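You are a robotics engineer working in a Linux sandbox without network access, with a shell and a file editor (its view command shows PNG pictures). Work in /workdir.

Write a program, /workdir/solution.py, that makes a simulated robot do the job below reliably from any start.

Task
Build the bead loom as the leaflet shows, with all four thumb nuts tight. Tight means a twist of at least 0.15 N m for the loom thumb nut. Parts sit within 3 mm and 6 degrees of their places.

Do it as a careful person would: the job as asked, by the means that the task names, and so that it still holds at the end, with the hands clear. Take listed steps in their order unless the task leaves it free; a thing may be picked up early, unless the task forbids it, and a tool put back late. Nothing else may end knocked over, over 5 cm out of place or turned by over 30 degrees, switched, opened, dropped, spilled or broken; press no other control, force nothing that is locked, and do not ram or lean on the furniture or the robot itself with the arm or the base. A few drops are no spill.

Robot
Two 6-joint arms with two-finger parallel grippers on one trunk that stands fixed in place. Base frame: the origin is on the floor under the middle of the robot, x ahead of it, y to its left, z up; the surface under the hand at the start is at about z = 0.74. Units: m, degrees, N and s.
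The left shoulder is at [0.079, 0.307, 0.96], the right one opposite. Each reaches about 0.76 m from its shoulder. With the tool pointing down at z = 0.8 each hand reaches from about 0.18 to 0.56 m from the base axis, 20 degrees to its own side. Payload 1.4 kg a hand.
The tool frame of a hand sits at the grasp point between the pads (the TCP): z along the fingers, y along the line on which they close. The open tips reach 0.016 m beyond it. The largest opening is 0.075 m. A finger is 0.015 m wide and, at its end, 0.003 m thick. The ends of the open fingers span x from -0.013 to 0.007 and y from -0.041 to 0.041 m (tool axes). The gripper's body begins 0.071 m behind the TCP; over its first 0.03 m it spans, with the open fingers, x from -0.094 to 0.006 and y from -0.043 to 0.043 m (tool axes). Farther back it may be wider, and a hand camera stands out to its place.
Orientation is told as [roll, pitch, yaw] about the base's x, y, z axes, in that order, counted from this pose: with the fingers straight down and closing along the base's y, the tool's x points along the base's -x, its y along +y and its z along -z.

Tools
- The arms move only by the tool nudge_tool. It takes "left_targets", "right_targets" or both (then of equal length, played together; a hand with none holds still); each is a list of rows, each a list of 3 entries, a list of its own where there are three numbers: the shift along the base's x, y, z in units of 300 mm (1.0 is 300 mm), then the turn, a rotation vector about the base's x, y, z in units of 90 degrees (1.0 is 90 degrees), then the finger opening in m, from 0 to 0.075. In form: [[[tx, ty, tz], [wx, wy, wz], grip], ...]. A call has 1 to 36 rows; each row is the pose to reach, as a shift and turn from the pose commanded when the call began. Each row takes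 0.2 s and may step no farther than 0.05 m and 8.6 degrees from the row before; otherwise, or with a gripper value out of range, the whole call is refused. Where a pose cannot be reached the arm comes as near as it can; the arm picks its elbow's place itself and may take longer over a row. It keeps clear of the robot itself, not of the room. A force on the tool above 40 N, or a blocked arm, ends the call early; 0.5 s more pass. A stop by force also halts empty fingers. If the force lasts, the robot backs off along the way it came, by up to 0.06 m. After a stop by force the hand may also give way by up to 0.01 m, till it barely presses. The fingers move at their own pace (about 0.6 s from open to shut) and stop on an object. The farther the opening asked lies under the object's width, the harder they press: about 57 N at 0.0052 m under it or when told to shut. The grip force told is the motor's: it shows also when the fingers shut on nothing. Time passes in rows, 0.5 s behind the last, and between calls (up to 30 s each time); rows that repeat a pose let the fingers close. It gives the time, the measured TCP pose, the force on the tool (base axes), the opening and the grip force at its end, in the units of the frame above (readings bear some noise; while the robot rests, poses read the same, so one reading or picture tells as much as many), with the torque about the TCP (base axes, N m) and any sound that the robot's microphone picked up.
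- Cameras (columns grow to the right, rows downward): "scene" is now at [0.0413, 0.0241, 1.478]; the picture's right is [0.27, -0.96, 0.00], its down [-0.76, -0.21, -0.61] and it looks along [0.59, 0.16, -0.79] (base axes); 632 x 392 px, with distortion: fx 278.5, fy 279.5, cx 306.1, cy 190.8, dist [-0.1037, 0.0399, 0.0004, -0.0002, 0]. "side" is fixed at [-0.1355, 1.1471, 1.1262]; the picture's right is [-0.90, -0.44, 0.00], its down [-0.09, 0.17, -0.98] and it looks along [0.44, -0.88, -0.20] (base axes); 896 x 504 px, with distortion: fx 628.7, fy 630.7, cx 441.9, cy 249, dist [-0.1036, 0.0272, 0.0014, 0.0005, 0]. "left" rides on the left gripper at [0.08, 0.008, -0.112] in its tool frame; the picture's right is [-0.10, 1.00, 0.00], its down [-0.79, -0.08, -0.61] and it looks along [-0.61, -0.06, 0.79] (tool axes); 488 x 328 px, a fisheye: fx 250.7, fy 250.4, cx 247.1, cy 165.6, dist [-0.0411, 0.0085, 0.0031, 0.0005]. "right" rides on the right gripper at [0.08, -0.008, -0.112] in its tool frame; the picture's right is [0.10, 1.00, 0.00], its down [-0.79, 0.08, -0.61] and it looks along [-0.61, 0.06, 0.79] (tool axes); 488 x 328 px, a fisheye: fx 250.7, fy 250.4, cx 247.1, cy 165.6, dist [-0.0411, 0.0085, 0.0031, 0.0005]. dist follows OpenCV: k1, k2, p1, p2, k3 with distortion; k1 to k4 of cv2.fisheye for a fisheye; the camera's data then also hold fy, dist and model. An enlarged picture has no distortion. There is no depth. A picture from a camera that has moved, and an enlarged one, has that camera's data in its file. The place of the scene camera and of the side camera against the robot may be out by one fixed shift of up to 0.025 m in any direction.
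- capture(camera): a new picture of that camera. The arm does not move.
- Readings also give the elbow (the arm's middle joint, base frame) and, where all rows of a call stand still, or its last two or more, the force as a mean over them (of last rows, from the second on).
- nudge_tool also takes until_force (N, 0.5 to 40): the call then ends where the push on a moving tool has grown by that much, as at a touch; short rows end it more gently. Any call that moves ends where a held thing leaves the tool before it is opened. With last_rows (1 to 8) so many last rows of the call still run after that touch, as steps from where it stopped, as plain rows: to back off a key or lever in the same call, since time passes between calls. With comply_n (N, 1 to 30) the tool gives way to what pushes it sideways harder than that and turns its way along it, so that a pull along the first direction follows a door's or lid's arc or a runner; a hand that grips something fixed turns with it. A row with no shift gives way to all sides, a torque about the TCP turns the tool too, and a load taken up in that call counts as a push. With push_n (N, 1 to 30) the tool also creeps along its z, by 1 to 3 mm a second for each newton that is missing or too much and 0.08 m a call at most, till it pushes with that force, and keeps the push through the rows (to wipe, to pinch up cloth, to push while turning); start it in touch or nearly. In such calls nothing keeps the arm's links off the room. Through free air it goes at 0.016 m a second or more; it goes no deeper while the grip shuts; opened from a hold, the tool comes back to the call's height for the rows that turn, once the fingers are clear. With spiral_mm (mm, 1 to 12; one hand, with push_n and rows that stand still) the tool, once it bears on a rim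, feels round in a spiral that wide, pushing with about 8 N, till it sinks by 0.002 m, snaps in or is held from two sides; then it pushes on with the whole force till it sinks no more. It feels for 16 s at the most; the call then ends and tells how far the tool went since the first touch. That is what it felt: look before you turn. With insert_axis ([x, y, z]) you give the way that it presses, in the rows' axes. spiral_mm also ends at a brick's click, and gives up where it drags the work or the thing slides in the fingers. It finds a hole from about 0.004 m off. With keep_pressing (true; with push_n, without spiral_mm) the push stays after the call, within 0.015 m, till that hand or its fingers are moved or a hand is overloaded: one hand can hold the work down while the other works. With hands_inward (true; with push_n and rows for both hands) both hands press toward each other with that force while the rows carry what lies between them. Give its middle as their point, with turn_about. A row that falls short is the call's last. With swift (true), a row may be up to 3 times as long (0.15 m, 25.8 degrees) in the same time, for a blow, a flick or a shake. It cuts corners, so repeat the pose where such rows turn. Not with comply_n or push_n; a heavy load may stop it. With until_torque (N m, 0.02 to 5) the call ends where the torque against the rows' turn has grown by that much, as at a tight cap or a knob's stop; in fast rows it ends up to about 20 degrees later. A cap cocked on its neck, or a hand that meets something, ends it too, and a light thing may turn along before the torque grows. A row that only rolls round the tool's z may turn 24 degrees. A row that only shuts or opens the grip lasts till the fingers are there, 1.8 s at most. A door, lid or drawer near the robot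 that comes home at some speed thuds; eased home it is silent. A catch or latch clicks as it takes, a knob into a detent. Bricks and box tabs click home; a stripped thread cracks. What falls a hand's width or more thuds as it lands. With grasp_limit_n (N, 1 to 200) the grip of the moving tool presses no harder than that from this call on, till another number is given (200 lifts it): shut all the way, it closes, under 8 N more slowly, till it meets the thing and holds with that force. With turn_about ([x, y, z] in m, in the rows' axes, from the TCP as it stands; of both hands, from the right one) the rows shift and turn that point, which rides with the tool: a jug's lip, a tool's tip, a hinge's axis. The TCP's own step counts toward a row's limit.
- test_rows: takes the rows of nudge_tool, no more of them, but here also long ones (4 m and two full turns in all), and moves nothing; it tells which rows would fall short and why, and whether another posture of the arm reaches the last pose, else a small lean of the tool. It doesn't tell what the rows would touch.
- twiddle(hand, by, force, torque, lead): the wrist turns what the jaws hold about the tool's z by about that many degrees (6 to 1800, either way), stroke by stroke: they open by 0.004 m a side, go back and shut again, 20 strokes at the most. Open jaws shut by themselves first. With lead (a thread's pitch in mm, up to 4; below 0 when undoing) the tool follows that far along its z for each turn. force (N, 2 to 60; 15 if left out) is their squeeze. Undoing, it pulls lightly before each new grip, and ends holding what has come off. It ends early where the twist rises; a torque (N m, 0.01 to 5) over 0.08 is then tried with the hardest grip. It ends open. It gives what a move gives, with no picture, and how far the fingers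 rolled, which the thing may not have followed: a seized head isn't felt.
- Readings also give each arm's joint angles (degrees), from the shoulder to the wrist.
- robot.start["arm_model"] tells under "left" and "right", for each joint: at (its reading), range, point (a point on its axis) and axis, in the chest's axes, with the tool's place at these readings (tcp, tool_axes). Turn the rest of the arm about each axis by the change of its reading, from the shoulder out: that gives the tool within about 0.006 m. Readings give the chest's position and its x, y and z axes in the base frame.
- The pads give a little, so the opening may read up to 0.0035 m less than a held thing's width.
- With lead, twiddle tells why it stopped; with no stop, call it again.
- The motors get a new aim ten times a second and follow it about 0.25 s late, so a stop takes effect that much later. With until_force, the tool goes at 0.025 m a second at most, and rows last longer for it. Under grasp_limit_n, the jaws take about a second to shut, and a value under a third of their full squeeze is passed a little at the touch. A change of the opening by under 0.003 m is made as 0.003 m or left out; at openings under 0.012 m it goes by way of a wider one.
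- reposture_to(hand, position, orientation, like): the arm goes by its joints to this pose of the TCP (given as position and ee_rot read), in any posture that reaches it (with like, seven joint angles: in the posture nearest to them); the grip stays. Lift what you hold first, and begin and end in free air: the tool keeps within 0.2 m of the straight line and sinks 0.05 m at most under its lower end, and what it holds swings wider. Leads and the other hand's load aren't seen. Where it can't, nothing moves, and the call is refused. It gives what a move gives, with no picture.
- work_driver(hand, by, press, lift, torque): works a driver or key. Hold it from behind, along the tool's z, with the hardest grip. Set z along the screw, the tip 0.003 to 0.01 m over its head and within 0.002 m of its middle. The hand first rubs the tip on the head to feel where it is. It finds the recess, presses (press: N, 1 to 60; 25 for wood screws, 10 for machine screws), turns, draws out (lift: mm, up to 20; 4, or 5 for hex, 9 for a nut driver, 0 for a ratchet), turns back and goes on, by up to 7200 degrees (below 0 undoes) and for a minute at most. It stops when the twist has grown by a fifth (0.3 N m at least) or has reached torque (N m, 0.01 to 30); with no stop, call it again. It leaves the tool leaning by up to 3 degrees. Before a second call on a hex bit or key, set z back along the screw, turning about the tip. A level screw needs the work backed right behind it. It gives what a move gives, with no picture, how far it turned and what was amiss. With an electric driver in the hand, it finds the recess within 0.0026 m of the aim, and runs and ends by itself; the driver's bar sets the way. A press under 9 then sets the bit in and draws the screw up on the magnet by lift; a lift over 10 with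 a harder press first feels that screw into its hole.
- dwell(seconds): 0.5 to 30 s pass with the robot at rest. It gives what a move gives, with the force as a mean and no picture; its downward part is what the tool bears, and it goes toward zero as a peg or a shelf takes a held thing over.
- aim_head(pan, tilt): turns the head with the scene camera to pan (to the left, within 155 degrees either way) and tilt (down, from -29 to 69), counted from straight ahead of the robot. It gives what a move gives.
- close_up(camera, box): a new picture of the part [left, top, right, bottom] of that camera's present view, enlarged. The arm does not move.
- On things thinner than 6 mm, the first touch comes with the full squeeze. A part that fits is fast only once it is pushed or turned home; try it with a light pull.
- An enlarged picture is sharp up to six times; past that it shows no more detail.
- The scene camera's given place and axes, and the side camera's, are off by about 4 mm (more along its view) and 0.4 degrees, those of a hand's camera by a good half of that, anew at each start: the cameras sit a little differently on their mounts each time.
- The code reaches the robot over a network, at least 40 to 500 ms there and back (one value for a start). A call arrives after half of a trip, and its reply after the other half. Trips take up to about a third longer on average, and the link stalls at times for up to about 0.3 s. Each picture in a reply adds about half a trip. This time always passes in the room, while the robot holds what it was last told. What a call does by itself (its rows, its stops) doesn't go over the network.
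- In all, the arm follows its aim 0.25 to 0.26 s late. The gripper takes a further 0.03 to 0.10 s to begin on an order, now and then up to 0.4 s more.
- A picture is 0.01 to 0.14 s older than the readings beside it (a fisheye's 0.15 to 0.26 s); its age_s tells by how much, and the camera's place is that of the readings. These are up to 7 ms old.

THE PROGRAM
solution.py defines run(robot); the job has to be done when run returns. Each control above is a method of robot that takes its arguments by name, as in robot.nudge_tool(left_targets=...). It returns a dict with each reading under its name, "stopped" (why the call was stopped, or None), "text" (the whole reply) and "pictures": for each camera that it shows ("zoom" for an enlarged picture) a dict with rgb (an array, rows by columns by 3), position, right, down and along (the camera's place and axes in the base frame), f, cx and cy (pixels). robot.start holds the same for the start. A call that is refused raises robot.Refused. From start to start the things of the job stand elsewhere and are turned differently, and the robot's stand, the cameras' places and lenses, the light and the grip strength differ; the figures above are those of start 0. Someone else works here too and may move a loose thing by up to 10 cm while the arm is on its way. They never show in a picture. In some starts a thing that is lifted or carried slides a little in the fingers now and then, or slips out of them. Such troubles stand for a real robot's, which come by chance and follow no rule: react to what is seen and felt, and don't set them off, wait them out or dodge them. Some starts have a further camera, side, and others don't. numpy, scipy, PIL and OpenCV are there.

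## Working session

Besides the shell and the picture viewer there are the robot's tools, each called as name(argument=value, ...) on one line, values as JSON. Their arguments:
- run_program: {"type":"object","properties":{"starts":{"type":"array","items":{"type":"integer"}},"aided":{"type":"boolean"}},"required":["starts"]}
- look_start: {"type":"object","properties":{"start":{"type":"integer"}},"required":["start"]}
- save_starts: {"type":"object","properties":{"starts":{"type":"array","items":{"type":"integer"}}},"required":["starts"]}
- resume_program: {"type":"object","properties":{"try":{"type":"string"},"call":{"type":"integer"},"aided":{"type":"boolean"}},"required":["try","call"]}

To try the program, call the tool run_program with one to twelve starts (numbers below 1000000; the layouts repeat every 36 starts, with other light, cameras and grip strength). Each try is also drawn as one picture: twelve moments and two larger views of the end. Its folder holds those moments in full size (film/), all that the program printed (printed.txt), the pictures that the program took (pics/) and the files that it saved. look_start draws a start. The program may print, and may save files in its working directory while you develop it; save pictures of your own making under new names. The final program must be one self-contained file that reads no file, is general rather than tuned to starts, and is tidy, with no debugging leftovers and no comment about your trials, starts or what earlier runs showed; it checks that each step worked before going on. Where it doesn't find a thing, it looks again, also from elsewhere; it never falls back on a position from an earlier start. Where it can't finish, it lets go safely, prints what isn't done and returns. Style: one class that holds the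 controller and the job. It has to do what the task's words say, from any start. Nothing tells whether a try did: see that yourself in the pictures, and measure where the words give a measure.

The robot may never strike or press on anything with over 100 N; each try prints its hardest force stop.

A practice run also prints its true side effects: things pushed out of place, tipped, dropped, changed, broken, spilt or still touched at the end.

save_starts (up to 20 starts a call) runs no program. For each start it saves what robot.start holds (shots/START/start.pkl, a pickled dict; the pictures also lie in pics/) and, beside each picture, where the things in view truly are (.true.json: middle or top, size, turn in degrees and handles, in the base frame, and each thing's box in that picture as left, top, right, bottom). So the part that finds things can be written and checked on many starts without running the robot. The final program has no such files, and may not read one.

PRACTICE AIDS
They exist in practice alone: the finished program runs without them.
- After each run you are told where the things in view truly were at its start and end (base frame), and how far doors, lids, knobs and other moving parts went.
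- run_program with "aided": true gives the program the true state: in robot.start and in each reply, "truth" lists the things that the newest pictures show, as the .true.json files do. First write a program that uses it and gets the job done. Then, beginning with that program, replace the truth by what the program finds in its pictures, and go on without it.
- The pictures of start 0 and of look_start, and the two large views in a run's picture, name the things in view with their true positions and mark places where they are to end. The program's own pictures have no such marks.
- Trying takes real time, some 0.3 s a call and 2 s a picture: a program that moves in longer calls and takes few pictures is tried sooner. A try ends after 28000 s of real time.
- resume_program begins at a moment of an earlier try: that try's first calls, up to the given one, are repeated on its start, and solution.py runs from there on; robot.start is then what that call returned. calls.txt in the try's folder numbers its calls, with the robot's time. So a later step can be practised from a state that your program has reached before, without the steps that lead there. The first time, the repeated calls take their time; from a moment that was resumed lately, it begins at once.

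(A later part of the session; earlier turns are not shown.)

```bash
cd /workdir && wc -l src/*.py && cat src/f_robot.py | head -520
```

```text
   179 src/a_geom.py
   209 src/b_parts.py
   201 src/c_match.py
   420 src/d_scene.py
   466 src/e_plan.py
   573 src/f_robot.py
  2048 total
# ----------------------------------------------------------------------------------- controller

# The parts of a hand camera's picture that are enlarged.
WHOLE, WIDE, NEAR, FINGERS = [50, 0, 440, 200], [90, 0, 400, 190], [120, 0, 370, 200], [160, 90, 334, 250]
ROW_UNITS = spread(300, 90)
PATIENCE, STEPS = 16, 70  # setbacks and steps before giving up
DIPS = 16  # tries at a place before the part is taken anew
GIVE = .0013  # how far the arm seems to sink on after its load bears
THREAD = .005  # how far a nut has to be screwed down after it meets the thread


class LoomBuilder:
    """Surveys the table, does the next step of the leaflet, and starts over until the loom is complete.

    A step that goes wrong raises RuntimeError; the hands then let go and the step is planned afresh.
    """

    def __init__(self, robot):
        self.robot, self.reading = robot, robot.start
        self.scene, self.tiles, self.tight = None, None, set()
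        self.arms = [Record(name=name, side=side, error=np.zeros(9), drift=np.eye(4), sightings=[], mishaps=[],
                            opening=.075, load=None, close_in=False) for name, side in (("left", 1), ("right", -1))]
        for arm in self.arms:
            arm.aim = arm.q = self.motors(arm)
            arm.mount = inv(forward(arm.side, arm.q)) @ camera_pose(self.reading["pictures"][arm.name])

    # ---- readings

    def call(self, control, **arguments):
        reply = getattr(self.robot, control)(**arguments)
        if "left_position" in reply:
            self.reading = reply
        return reply

    def motors(self, arm):
        rotation = Rotation.from_euler("xyz", self.reading[arm.name + "_ee_rot"], degrees=True).as_matrix()
        return inverse(arm.side, pose(rotation, self.reading[arm.name + "_position"]) @ DOWN)

    def joints(self, arm):
        """The joint angles: within its play, a joint stays where it was."""
        q = self.motors(arm)
        arm.q = np.clip(arm.q, q - JOINT_PLAY, q + JOINT_PLAY)
        return arm.q

    def tool(self, arm):
        return tool_at(arm, self.joints(arm))

    def width(self, arm):
        return self.reading[arm.name + "_grip_width"]

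    # ---- moving

    def play(self, paths, **options):
        """Leads arms through rows of joint angles, aiming ahead by each joint's friction; tells of a stop."""
        aims = []
        for arm, rows in paths:
            at, aim = self.joints(arm), [arm.aim]
            for q in [*rows, rows[-1]]:
                aim.append(q + np.clip(aim[-1] - at + 3 * (q - at), -JOINT_FRICTION, JOINT_FRICTION))
                at, arm.q = q, np.clip(arm.q, q - 2 * JOINT_PLAY, q + 2 * JOINT_PLAY)
            aims.append((arm, np.array(aim)))
        for first in range(0, len(paths[0][1]) + 1, 36):
            targets = {}
            for arm, aim in aims:
                poses = forward(arm.side, aim[first:first + 37])
                steps = [step_to(poses[0], T) / ROW_UNITS for T in poses[1:]]
                targets[arm.name + "_targets"] = [[step[:3].tolist(), step[3:].tolist(), arm.opening] for step in steps]
            stopped = self.call("nudge_tool", **targets, **options)["stopped"]
            for arm, aim in aims:
                arm.aim = self.motors(arm) if stopped else aim[first:first + 37][-1]
                self.check_load(arm)
            if stopped and not any(name.startswith("until") for name in options):
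                raise RuntimeError(f"a move was stopped: {stopped}")
            if stopped:
                return True
        return False

    def follow(self, arm, rows, **options):
        """Plays rows, and unless they are stopped, learns from where the arm comes to rest."""
        stopped = self.play([(arm, rows)], **options)
        if not stopped:
            q = self.joints(arm)
            arm.aim = q + np.clip(arm.aim + .6 * (q - rows[-1]) - q, -JOINT_FRICTION - .7, JOINT_FRICTION + .7)
        return stopped

    def rows_to(self, arm, goal, shift):
        return spaced(arm.side, [self.joints(arm), *joints_for(arm, straight(self.tool(arm), goal, shift))])

    def line(self, arm, goal):
        self.follow(arm, self.rows_to(arm, goal, .025))

    def settle(self, arm, goal, tolerance=.9, tries=4):
        """Goes to goal, and corrects until the tool is within tolerance (mm; twice as much in height) of it."""
        for _ in range(tries):
            if norm(step_to(self.tool(arm), goal) / spread((tolerance, tolerance, 2 * tolerance), tolerance)) < 1:
                break
            self.line(arm, goal)

    def feel(self, arm, goal, force=8):
        """Goes straight toward goal until something is in the way; gives the distance that is left."""
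        way = goal[:3, 3] - self.tool(arm)[:3, 3]
        left, way = norm(way), unit(way)
        arm.close_in, stalls = True, 0
        for _ in range(6):
            self.follow(arm, self.rows_to(arm, goal, .005), until_force=force)
            before, left = left, (goal[:3, 3] - self.tool(arm)[:3, 3]) @ way
            stalls += before - left < .001
            if left < .004 or stalls > 1:
                break
            goal = shifted(self.tool(arm), left * way)
        return left

    def travel(self, arm, goal):
        """Goes to goal by a way over the top of things."""
        points = hand_points(max(arm.opening, self.width(arm)))
        if arm.load is not None:
            edges = KINDS[arm.load.part.kind].shape.edges
            points = np.vstack([points, apply(arm.load.T, edges[::len(edges) // 150 + 1, :3])])
        stops = [self.joints(arm), joints_for(arm, goal)]
        if self.scene is not None:
            stops = route(arm, obstacles(self.scene, arm.load and arm.load.part), stops[0], goal, points)
        arm.drift, arm.close_in = np.eye(4), False
        self.follow(arm, spaced(arm.side, [*stops[:-1], joints_for(arm, goal)]))

    def park(self, arm):
        """Takes the arm out of the head camera's view."""
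        goal = attitude([.19, .5, 1], 45) if arm.side > 0 else attitude([.22, -.42, 1], -30)
        if norm(step_to(self.tool(arm), goal)[:3]) > .04:
            self.travel(arm, goal)

    def grip(self, arms, opening, **options):
        for arm in arms:
            arm.opening = float(np.clip(opening, 0, .075))
        targets = {arm.name + "_targets": [[[0, 0, 0], [0, 0, 0], arm.opening]] for arm in arms}
        self.call("nudge_tool", **targets, **options)

    def back_away(self, arm, rise=.02):
        arm.close_in = False
        start, above, clear = way_out(self.tool(arm), rise)
        poses = np.vstack([straight(start, above, .012), straight(above, clear, .025)])
        self.follow(arm, spaced(arm.side, [self.joints(arm), *joints_for(arm, poses)]))

    def check_load(self, arm):
        if arm.load is not None and self.width(arm) < arm.load.width - .005:
            part, arm.load = arm.load.part, None
            self.scene.parts = [other for other in self.scene.parts if other is not part]
            raise RuntimeError(f"the {part.kind} left the fingers")

    # ---- looking

    def zoom(self, camera, window):
        return self.call("close_up", camera=camera, box=window)["pictures"]["zoom"]

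    def look(self, arm, window):
        picture, q = self.zoom(arm.name, window), self.joints(arm)
        view = make_view(picture["rgb"], picture["f"], (picture["cx"], picture["cy"]), tool_at(arm, q) @ arm.mount)
        view.q, view.hand = q, hand_solids(self.width(arm))
        return view

    def screens(self, arm, view):
        """The solids of the hand and of what it holds."""
        held = [] if arm.load is None else [placed(KINDS[arm.load.part.kind].shape, arm.load.T)]
        return placed(join(view.hand, *held), tool_at(arm, view.q)).solids

    def take_bearings(self, arm, view, s, rough=False):
        """Corrects the tool's pose by where a shape of known place shows; tells whether it showed."""
        tool, screens = tool_at(arm, view.q), self.screens(arm, view)
        pivot = pose(position=tool[:3, 3])
        s = placed(s, inv(pivot))

        def attempt(deviation, reach, trials):
            starts = [pivot] + [T for _, T in slide(view, s, trials, reach, screens)[:3]]
            found = max((fit([view], s, pivot, deviation, screens, T) for T in starts), key=lambda result: result.gain)
            found.information -= np.diag(deviation ** -2.)
            return found

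        found = attempt(spread(4, 1.5), 20, [pivot])
        if rough or found.score < .4:
            tilts = (-4, 0, 4)
            trials = [shifted(pivot, depth * view.T[:3, 2]) @ turn(X, a) @ turn(Y, b) @ turn(Z, c)
                      for a in tilts for b in tilts for c in tilts for depth in (-.015, 0, .015)]
            wide = attempt(spread(20, 4), 60, trials)
            found = wide if wide.score > found.score + .06 * (not rough) else found
        if found.score < .22:
            return False
        tool = pivot @ inv(found.T) @ tool
        arm.sightings.append(sighting(view.q, tool, found.information))
        calibrate(arm)
        arm.drift = tool @ inv(calibrated(arm.side, view.q, arm.error))
        view.T = tool @ arm.mount
        return True

    def find_near(self, arm, view, part):
        """The part's pose in a hand camera's view, if it lies much as expected; else notes how it does lie."""
        k, found = KINDS[part.kind], examine(view, self.scene, part, self.screens(arm, view))
        distance, turned = apart(k, found.T, part.T)
        if found.score > .3 and distance < .009 and turned < 12:
            return closest_same(k, found.T, part.T)
        if found.score > .32:
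            part.T, part.score, part.merit = found.T, 0, 1
            arm.mishaps.pop()
        else:
            part.misses += 1
        raise RuntimeError(f"the {part.kind} does not lie as it was seen")

    def study_load(self, arm, s):
        """Looks how the part lies in the fingers, and how the tool stands to the shape."""
        load, view = arm.load, self.look(arm, NEAR)
        k, own = KINDS[load.part.kind], Record(**{**vars(view), "T": arm.mount})
        for _ in range(3):
            found = fit_held(own, placed(k.shape, load.taken), -self.tool(arm)[2, :3])
            if found.score < (.32 if k is KINDS["nut"] else .22):
                raise RuntimeError(f"the {load.part.kind} does not lie in the fingers as expected")
            load.T = found.T @ load.taken
            if norm(step_to(np.eye(4), found.T) / IN_FINGERS) < 1.6:
                break
            load.taken = load.T
        if not (self.take_bearings(arm, view, s) or self.take_bearings(arm, self.look(arm, NEAR), s)):
            raise RuntimeError("the hand camera does not show what is expected")

    def find_mount(self, arm):
        """Finds where the hand's camera sits against the fingers."""
        self.grip([arm], .04)
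        view = self.look(arm, FINGERS)
        grey = np.log(view.rgb.astype(np.float32) + 20).mean(2)
        grey = np.clip(grey - np.percentile(grey, 15), .25, .8).astype(np.float32)
        view.T, view.tone = arm.mount, cv2.GaussianBlur(np.dstack([grey, 0 * grey, 0 * grey]), (0, 0), .8)
        fingers = finger_edges(self.width(arm))
        found = fit([view], fingers, np.eye(4), spread(3, .3), start=slide(view, fingers, [np.eye(4)], 30)[0][1])
        if found.score > .2:
            arm.mount = inv(found.T) @ arm.mount

    def calibrate_arm(self, arm):
        """Looks at the table from postures as unlike as those of the job."""
        y = max(arm.side * self.scene.base[1, 3], 0)
        for x, out, z, yaw, tilt in ((.46, .08, .93, -25, 15), (.43, .14, .89, -85, 0), (.43, .2, .9, 55, 0),
                                     (.54, .12, .89, -15, 38), (.4, .02, .89, -20, 5)):
            self.travel(arm, attitude([x, arm.side * (y + out), z], arm.side * yaw, tilt))
            self.take_bearings(arm, self.look(arm, WIDE), scene_shape(self.scene), rough=True)
        self.park(arm)
        if len(arm.sightings) < 3:
            raise RuntimeError(f"the {arm.name} hand's camera does not show the table as expected")

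    def find_table(self):
        """Aims the head, finds the board, and takes the first pictures around it."""
        for pan, tilt in ((3, 56), (0, 50), (8, 60)):
            self.call("aim_head", pan=pan, tilt=tilt)
            picture = self.call("capture", camera="scene")["pictures"]["scene"]
            middle = np.array([.5, .02])
            for _ in range(2):
                self.tiles = tiles_around(picture, middle)
                pictures = [self.zoom("scene", tile) for tile in self.tiles]
                board = find_board(overhead_view(pictures, camera_pose(picture), middle)).T[:2, 3]
                if np.abs(board - middle).max() < .03:
                    self.scene = first_scene(pictures, middle)
                    break
                middle = np.clip(board, (.4, -.15), (.65, .2))
            if self.scene is not None:
                return pictures
        raise RuntimeError("the board and the base do not show")

    def search(self, name):
        """Looks with the hand cameras for a part that the head camera does not see."""
        scene = self.scene
        for x, out, yaw, lean in ((.57, .14, -80, 25), (.44, .14, -80, 0), (.55, .3, 80, 20), (.3, .2, -60, 0),
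                                  (.36, .34, 60, 0)):
            for arm in self.arms:
                goal = shifted(turn(Y, -lean) @ attitude([0, 0, 0], arm.side * yaw), [x, arm.side * out, .93])
                self.travel(arm, goal)
                view = self.look(arm, WHOLE)
                self.take_bearings(arm, view, scene_shape(scene))
                self.park(arm)
                picture = dict(rgb=view.rgb, f=view.f, cx=view.centre[0], cy=view.centre[1])
                view = overhead_view([picture], view.T, scene.middle)
                find_parts(view, scene, colour_masks(view, scene.board), name)
                if any(part.kind == name and part.place is None for part in scene.parts):
                    return

    def survey(self):
        """Brings the scene up to date from the head camera; at first, also calibrates the arms."""
        for arm in self.arms:
            self.park(arm)
        pictures = self.find_table() if self.scene is None else [self.zoom("scene", tile) for tile in self.tiles]
        scene = self.scene
        view = overhead_view(pictures, scene.head, scene.middle)
        clarity = follow_loom(view, scene)
        if clarity <= .25:
            raise RuntimeError("the loom does not show")
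        scene.parts = [part for part in scene.parts if still_there(view, scene, part, clarity)]
        self.tight &= {part.place for part in scene.parts if part.kind == "nut"}
        add_new_parts(view, scene)
        for arm in self.arms:
            if len(arm.sightings) < 3:
                self.find_mount(arm)
                self.calibrate_arm(arm)

    # ---- handling parts

    def pick(self, part, move):
        arm, k = move.arm, KINDS[part.kind]
        grasp, width, rise = k.grasps.tools[move.grasp], k.grasps.widths[move.grasp], rise_for(self.scene, k, part.T)
        arm.opening = float(move.opening)
        self.travel(arm, way_out(move.start @ grasp, rise)[2])
        view = self.look(arm, NEAR)
        if not self.take_bearings(arm, view, scene_shape(self.scene)):
            raise RuntimeError("the hand camera does not show what is expected")
        start = self.find_near(arm, view, part) @ inv(part.T) @ move.start
        way = way_out(start @ grasp, rise)
        self.settle(arm, way[1], 1.2)
        if self.feel(arm, way[0]) > .004:
            raise RuntimeError(f"the fingers met something on their way to the {part.kind}")
        self.settle(arm, way[0], 1.8)
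        slip = step_to(np.eye(4), inv(self.tool(arm)) @ way[0]) * [1, 0, 1, 0, 1, 0]
        self.grip([arm], 0, grasp_limit_n=30 if k is KINDS["dish"] else 200)
        if not -.0045 < self.width(arm) - width < .002:
            raise RuntimeError(f"the fingers did not close on the {part.kind} as expected")
        held = moved(np.eye(4), slip) @ inv(grasp)
        arm.load = Record(part=part, T=held, taken=held, width=self.width(arm), home=way)
        self.line(arm, way[1])

    def release(self, arm, room):
        arm.load = None
        self.grip([arm], self.width(arm) + .001 + 2 * room)
        self.back_away(arm)

    def set_down(self, arm, goal, end):
        """Puts the load down on a free spot, where it settles from the pose goal into the pose end."""
        part, world = arm.load.part, scene_shape(self.scene, arm.load.part)
        self.travel(arm, shifted(goal, .025 * Z) @ inv(arm.load.T))
        self.study_load(arm, world)
        self.line(arm, shifted(goal, .012 * Z) @ inv(arm.load.T))
        if self.feel(arm, shifted(goal, -.0015 * Z) @ inv(arm.load.T), 7) > .008:
            raise RuntimeError(f"the {part.kind} met something on its way down")
        part.T = end
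        self.release(arm, .007)

    def seat(self, arm, goal, place, room):
        """Lowers the load into its place on the loom, and lets go once it is seen to sit.

        It dips the load lightly, at spots ever farther around the one that the camera gives, until it sinks.
        The height at which the load bears instead corrects what the camera tells worst, its distance.
        A shallow place is first touched beside its middle for that alone.
        """
        load, loom, up = arm.load, loom_shape(self.scene), self.scene.base[:3, 2]
        k = KINDS[load.part.kind]
        spare = THREAD * (k is KINDS["nut"])
        goal, entry = shifted(goal, up * spare), k.entry - spare

        def over(height, aside=0):
            return shifted(goal, up * height + aside) @ inv(load.T)

        def height():
            return (point(self.tool(arm) @ load.T, k.middle) - point(goal, k.middle)) @ up

        def straight_to(level):
            return shifted(self.tool(arm), up * (level - height()))

        def dip(spot, depth, tries=2):
            self.settle(arm, over(entry + .003, spot), tries=tries)
            self.play([(arm, self.rows_to(arm, straight_to(entry - depth), .004))])
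            return height() - entry + GIVE

        def correct(excess):
            step = pose(position=-np.clip(excess, -.006, .006) * sight / (sight @ up) @ self.tool(arm)[:3, :3])
            load.T, load.taken = step @ load.T, step @ load.taken

        self.travel(arm, over(entry + .018))
        self.study_load(arm, loom)
        sight = point(goal, k.middle) - (over(0) @ arm.mount)[:3, 3]
        for side in (1, -1) * (entry < .01):
            excess = dip(side * .004 * unit(np.cross(up, sight)), .007, 1)
            self.line(arm, straight_to(entry + .004 + max(excess, 0)))
            if excess > -.003 or side < 0:
                correct(excess)
                break
        for i in range(DIPS):
            if not np.isfinite(strain(joints_for(arm, over(0)) * .97 + JOINT_LIMITS.mean(1) * .03)):
                break
            if i % 4 == 0:
                self.line(arm, over(entry + .005))
                self.study_load(arm, loom)
            excess = dip(point(turn(Z, 137.5 * i), X * 1.5 * MM * np.cbrt(i)), .005, 2 if i else 4)
            if excess > -.0012:
                correct(.6 * excess)
            else:
                self.feel(arm, straight_to(-.003))
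                self.study_load(arm, loom)
                if sits(k, self.tool(arm) @ load.T, goal):
                    load.part.T, load.part.place = goal, place
                    return self.release(arm, room)
            self.line(arm, straight_to(entry + .004))
        raise RuntimeError(f"the {load.part.kind} does not go into its place")

    def carry(self, part, move):
        if not np.isfinite(move.cost):
            raise RuntimeError(f"there is no way to take the {part.kind}")
        grasps = KINDS[part.kind].grasps
        move.arm.mishaps.append(move.start @ grasps.tools[move.grasp])
        self.pick(part, move)
        if move.place is None:
            self.set_down(move.arm, move.goal, move.end)
        else:
            self.seat(move.arm, move.goal, move.place, .6 * grasps.rooms[move.grasp])
        move.arm.mishaps.pop()

    def let_go(self):
        """After a setback: puts any load back where it was taken from, opens the fingers and backs away."""
        for arm in self.arms:
            if arm.load is not None:
                home = arm.load.home
                rise = rise_for(self.scene, KINDS[arm.load.part.kind], self.tool(arm) @ arm.load.T)
                self.line(arm, shifted(self.tool(arm), (rise + .01) * Z))
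                self.travel(arm, home[1])
                self.feel(arm, home[0], 6)
            if arm.close_in and arm.opening == 0:
                self.release(arm, .006)
            elif arm.close_in:
                self.back_away(arm)

    # ---- the job

    def bring_base(self):
        """Clears the way, then carries the base by two studs to where both arms reach all its places."""
        scene, shift = self.scene, plan_base(self.scene)
        if shift.in_way:
            moves = [(part, plan_aside(self.arms, scene, part, shift)) for part in shift.in_way]
            return self.carry(*min(moves, key=lambda option: option[1].cost))
        handles = plan_handles(self.arms, scene, shift.goal)
        if any(handle is None for handle in handles):
            raise RuntimeError("there is no way to take the base")
        for arm, handle in zip(self.arms, handles):
            way, arm.opening = way_out(handle, .03), STUD_OPENING
            self.travel(arm, way[2])
            if not self.take_bearings(arm, self.look(arm, NEAR), loom_shape(scene)):
                raise RuntimeError("the base is not where it was")
            self.line(arm, way[1])
            if self.feel(arm, way[0]) > .004:
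                raise RuntimeError("the fingers met something on their way to a stud")
        self.grip(self.arms, 0, grasp_limit_n=200)
        if min(self.width(arm) for arm in self.arms) < .002:
            raise RuntimeError("the fingers missed a stud")
        start, end = (lifted_base(T, np.mean(handles, axis=0)[:3, 3], scene.base) for T in (scene.base, shift.goal))
        way = [straight(scene.base, start, .005), straight(start, end, .012), straight(end, shift.goal, .004)]
        shifts = np.vstack(way) @ inv(scene.base)
        stopped = self.play([(arm, joints_for(arm, shifts @ self.tool(arm))) for arm in self.arms], until_force=25)
        move_loom(scene, shifted(shift.goal, (self.tool(self.arms[0]) - shifts[-1] @ handles[0])[:3, 3] * [1, 1, 0]))
        self.grip(self.arms, STUD_OPENING)
        for arm in self.arms:
            self.back_away(arm, .03)
        if stopped:
            raise RuntimeError("the base met something")

    def add_part(self, name, free):
        """Makes the best next move with a loose part of this kind; the far places are filled first."""
        scene, k = self.scene, KINDS[name]
        if not any(part.kind == name and part.place is None for part in scene.parts):
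            self.search(name)
        parts = [part for part in scene.parts if part.kind == name and part.place is None]
        if not parts:
            scene.phantoms.clear()
            raise RuntimeError(f"no loose {name} shows")
        out = {place: (scene.base @ k.places[place])[0, 3] for place in free}
        places = [place for place in free if out[place] > max(out.values()) - .04]
        keep_clear = loom_zone(scene.base)
        for detours in (0, 3):
            moves = [(part, plan_move(self.arms, scene, part, places, keep_clear, detours)) for part in parts]
            part, move = min(moves, key=lambda option: option[1].cost + 4 * (option[0].merit < CERTAIN))
            if move.cost < 5.5:
                break
        if not np.isfinite(move.cost):
            scene.phantoms += parts
            scene.parts = [other for other in scene.parts if other.kind != name or other.place is not None]
        self.carry(part, move)

    def approach_nut(self, nut):
        """Puts open fingers around a nut; gives the arm and the joint angles along a stroke that turns it."""
        arm, tools = plan_strokes(self.arms, self.scene, nut)
        if len(tools) < 6:
            raise RuntimeError("there is no room to turn a nut")
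        loom, above = loom_shape(self.scene, nut), shifted(tools, .018 * Z)
        marks, corrections = [len(tools) - 1, len(tools) // 2, 0], []
        arm.opening = NUT_OPENING
        self.travel(arm, shifted(above[-1], .012 * Z))
        for before, i in zip(marks[:1] + marks, marks):
            self.follow(arm, spaced(arm.side, [self.joints(arm), *joints_for(arm, above[np.r_[before:i:-3, i]])]))
            if not self.take_bearings(arm, self.look(arm, NEAR), loom):
                raise RuntimeError("the loom is not where it was")
            corrections.append(joints_for(arm, tools[i]))
        rows = joints_for(arm, tools)
        corrections = np.array(corrections) - rows[marks]
        rows += np.array([np.interp(np.arange(len(tools)), marks[::-1], column[::-1]) for column in corrections.T]).T
        if self.feel(arm, tools[0]) > .003:
            raise RuntimeError("the fingers met something on their way to a nut")
        return arm, rows

    def screw_down(self, arm, rows):
        """Turns a nut stroke by stroke; tells whether it came to resist well over the twist that counts as tight."""
        firm = False
        for _ in range(4 + int(3200 / 5 / len(rows))):
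            self.grip([arm], 0, grasp_limit_n=200 if firm else 45)
            if not .016 < self.width(arm) < .023:
                raise RuntimeError("the fingers did not close on a nut as expected")
            if firm:
                stopped = self.play([(arm, spaced(arm.side, rows[:13], degrees=3))], until_torque=.25)
            else:
                stopped = self.play([(arm, rows[np.r_[1:len(rows) - 1:3, -1]])], until_torque=.15, swift=True)
            self.grip([arm], NUT_OPENING)
            if firm and stopped:
                return True
            firm, reached = stopped, np.abs(rows - self.joints(arm)).sum(1).argmin()
            self.follow(arm, rows[np.r_[reached:0:-3, 0]], swift=True)
            self.settle(arm, tool_at(arm, rows[0]), 2.5, 2)
        return False

    def tighten(self, nut):
        """Screws a nut down, and looks whether it has reached its block."""
        arm, rows = self.approach_nut(nut)
        resists = self.screw_down(arm, rows)
        self.back_away(arm)
        view = self.look(arm, NEAR)
```

```bash
cd /workdir && sed -n 520,600p src/f_robot.py; python3 tmp/lg.py 033 44 | fold -w 220 | head -30;  python3 tmp/lg.py 033 55 | fold -w 220 | head
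```

```text
        view = self.look(arm, NEAR)
        seat = self.scene.base @ KINDS["nut"].places[nut.place]
        if self.take_bearings(arm, view, loom_shape(self.scene, nut)):
            trials = [fit([view], KINDS["nut"].shape, T, spread((.5, .5, 3), .5), self.screens(arm, view))
                      for T in (seat, shifted(seat, THREAD * Z))]
            nut.T = max(trials, key=lambda result: result.gain).T
            if not resists and collar_shows(view, nut.T):
                nut.T, nut.place, nut.score, nut.merit = nut.T @ NUT_OVER, None, 0, 1
                raise RuntimeError("a nut sits upside down")
        if not resists or nut.T[2, 3] - seat[2, 3] > .002:
            raise RuntimeError("a nut is not tight yet")
        self.tight.add(nut.place)

    def undone(self):
        """The kinds that are not complete, in the leaflet's order, each with its free places."""
        parts = [] if self.scene is None else self.scene.parts
        kinds = []
        for name, k in KINDS.items():
            seated = [part for part in parts if part.kind == name and part.place is not None]
            free = [place for place in range(len(k.places)) if all(part.place != place for part in seated)]
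            if free or name == "nut" and len(self.tight) < len(seated):
                kinds.append((name, free))
        return kinds

    def advance(self):
        name, free = self.undone()[0]
        loose = [part for part in self.scene.parts if part.kind == "nut" and part.place not in {None, *self.tight}]
        if farthest_reach(self.scene.base) > .533 or self.scene.base[0, 3] < .41:
            self.bring_base()
        elif name == "nut" and loose:
            self.tighten(loose[0])
        else:
            self.add_part(name, free)

    def build(self):
        setbacks = 0
        for step in range(STEPS + 3):
            try:
                self.let_go()
                self.survey()
                if not self.undone() or setbacks >= PATIENCE or step >= STEPS:
                    break
                self.advance()
            except (RuntimeError, ValueError, cv2.error, self.robot.Refused) as trouble:
                setbacks += 1
                print("Setback:", trouble)
                if setbacks > PATIENCE + 1:
                    break
        left = ", ".join(name + "s" * (len(KINDS[name].places) > 1) for name, _ in self.undone())
        print(f"Not done: {left}." if left else "The loom is built and its four nuts are tight.")


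def run(robot):
    LoomBuilder(robot).build()
== 44 t=1179: spo~R <53 world s0.55 -1 -4 -2 -1 2 0> dis~L <75 held s0.55 -3 -0 -1 0 -1 0> nut~L rai0R rai1L rol0L rol1R com1R com0L blo1Rx blo0L(c6) <318 held s0.55 -2 0 0 -0 0 0>xxxx <338 held s0.53 -2 -0 1 -0 0 0>xxxx
 <355 held s0.48 -2 -0 1 -0 0 0>xxxx <373 held s0.45 -2 -0 1 -0 1 0>xxxx !!389 the block does not go into its place!! {403 gone [(block)] new [block[735 240 740. ]m0.93]} blo~R(c8) !!405 the block does not lie as it was 
seen!! {412 gone [(block)] new [block[ 805.  -385  740. ]m0.92]} blo~L(c11) blo~L(c5) <435 world s0.51 -0 4 -1 0 0 0> {452 gone [(nut)] new [nut[455.  261 750. ]m0.94]} blo0Lxx !!485 there is no way to take the block!! {
491 new [block[ 795 -377  767]m0.56, block[ 776 -363  767. ]m0.50]} blo3R(c5) <493 world s0.2 11 -5 -3 -1 1 -1> !!493 the hand camera does not show what is expected!! {500 gone [(block), (block)] new [block[ 795 -378.   
767]m0.57, block[ 776 -363  767. ]m0.50]} blo3R(c6) <502 world s0.27 6 -7 -1 -0 -2 -1> <502 near s0.13 0 -1 -0 -0 0 1> !!502 the block does not lie as it was seen!! {509 gone [(block), (block)] new [block[ 795 -378  767]
m0.56, block[ 776 -364  767. ]m0.51]} blo3R(c8) <511 world s0.29 8 -4 -2 -1 1 -2> <511 near s0.19 -0 1 -0 0 -0 -4> !!511 the block does not lie as it was seen!! {518 gone [(block), (block)] new [block[ 795 -377  767]m0.5
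7, block[ 776 -364  767. ]m0.50]} blo3R(c8) <520 world s0.23 27 -7 -10 -1 -1 -1> <520 near s0.17 0 -0 -0 -0 -0 0> !!520 the block does not lie as it was seen!! {527 gone [(block), (block)] new [block[ 795 -377  767]m0.57
, block[ 776 -364  767. ]m0.51]} blo3R(c10) <529 world s0.3 16 -8 -5 -0 1 -0> <529 near s0.16 0 -0 -0 -1 0 1> !!529 the block does not lie as it was seen!! {536 gone [(block), (block)] new [block[ 795 -377  767]m0.56, bl
ock[ 776 -363  767. ]m0.50]} blo3R(c11) <538 world s0.19 6 -2 1 -1 2 -1> !!538 the hand camera does not show what is expected!! {545 gone [(block), (block)] new [block[722 229 761]m0.66, block[ 795 -378  767]m0.56]} blo2
L(c4) <547 near s0.4 1 1 -0 2 -1 -2> !!551 the fingers met something on their way to the block!! {559 gone [(block), (block)] new [block[ 795 -377  767]m0.56, block[ 776 -364  767. ]m0.51]} blo3R(c12) <561 world s0.31 15
 -8 -5 -0 0 -0> <561 near s0.12 -0 0 -0 -0 0 -0> !!561 the block does not lie as it was seen!! {568 gone [(block), (block)] new [block[ 795 -377  767]m0.56, block[ 776 -364  767. ]m0.50]} blo~R(c13) <570 world s0.34 24 -
13 -9 0 -0 1> <570 near s0.12 0 0 -0 1 -0 0> !!570 the block does not lie as it was seen!! {577 gone [(block), (block)] new [block[ 795 -378  767]m0.56, block[ 776 -364  767. ]m0.51]} blo3R(c14) <579 world s0.24 28 -6 -1
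2 -0 -1 -0> <579 near s0.11 0 1 -0 -0 -0 1> !!579 the block does not lie as it was seen!! {586 gone [(block), (block)] new [block[ 795 -377  767]m0.56, block[ 776 -363  767. ]m0.53]} blo3R(c15) <588 world s0.18 3 -1 1 -0
 -0 -0> !!588 the hand camera does not show what is expected!! {595 gone [(block), (block)] new [block[ 795 -377  767. ]m0.55, block[ 776 -363  767. ]m0.51]} blo~R(c16) <597 world s0.2 -8 0 5 -1 -2 -2> !!597 the hand cam
era does not show what is expected!! {604 gone [(block), (block)] new [block[ 795 -378  767]m0.56, block[ 776 -364.   767. ]m0.51]} blo~R(c16) <606 world s0.29 19 -19 -8 0 -0 1> <606 near s0.1 -0 -1 -0 -1 0 0> !!606 the 
block does not lie as it was seen!! {613 gone [(block), (block)] new [block[ 795 -377  767]m0.56, block[ 776 -364  767. ]m0.51]}
== 55 t=2546: spo~R rai0L rai1R <115 world s0.54 -0 1 4 1 -0 0> rol0L rol1R <165 held s0.46 2 -0 4 -0 -1 -0> com1R com0L blo1R <248 held s0.59 -3 -0 -0 -0 -1 -0> <250 held s0.59 -3 -0 -0 0 -1 0> <253 held s0.57 -3 -0 -0 
-0 -1 0> blo0L !!267 the fingers did not close on the block as expected!! {276 gone [(block)] new [block[398 332.  750]m0.99]} blo0L blo3L(c5)xxx blo~R(c6) <349 world s0.56 -2 -2 -5 -1 1 0> blo2R <371 world s0.49 -3 3 5 
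1 -0 0> nut1R[-8][-2] T1#13 nut0L <497 held s0.47 -3 -0 -1 0 -0 0>[-3][-3] <505 held s0.45 -3 -0 -1 -0 0 -0> <509 held s0.49 -3 -0 -1 -0 0 -0> T0#13 nut3R[-1] T3#13 nut2L(c4) <735 stop  {} stopped in row 4 (left hand): t
he held thing left the tool; > !!735 the nut left the fingers!! !!772 no loose nut shows!! !!808 no loose nut shows!! nut2L <840 near s0.31 -1 -0 -0 -0 -0 -3> !!840 the nut does not lie as it was seen!! {847 gone [(nut)]
} !!877 no loose nut shows!! !!913 no loose nut shows!! !!943 there is no way to take the nut!! !!979 no loose nut shows!! nut2L(c4) <990 near s0.29 -0 -0 -0 0 -0 0> !!990 the nut does not lie as it was seen!! {997 gone 
[(nut)]} !!1027 no loose nut shows!! nut2R <1059 world s0.51 -1 2 5 1 0 -0> <1059 near s0.29 -1 -1 -0 0 -0 -0> !!1059 the nut does not lie as it was seen!! {1066 gone [(nut)]} nut2L(c4) <1092 near s0.28 0 -0 -0 0 -0 -3> 
!!1092 the nut does not lie as it was seen!! {1099 gone [(nut)]} nut2R(c6) <1125 world s0.5 -2 3 5 1 1 -0> <1125 near s0.19 0 -0 -0 0 -0 -0> !!1125 the nut does not lie as it was seen!! {1132 gone [(nut)]} !!1162 no loos
e nut shows!! nut2R(c5) <1194 world s0.51 -1 3 5 1 0 -0> !!1194 the nut does not lie as it was seen!! {1201 gone [(nut)]}
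```

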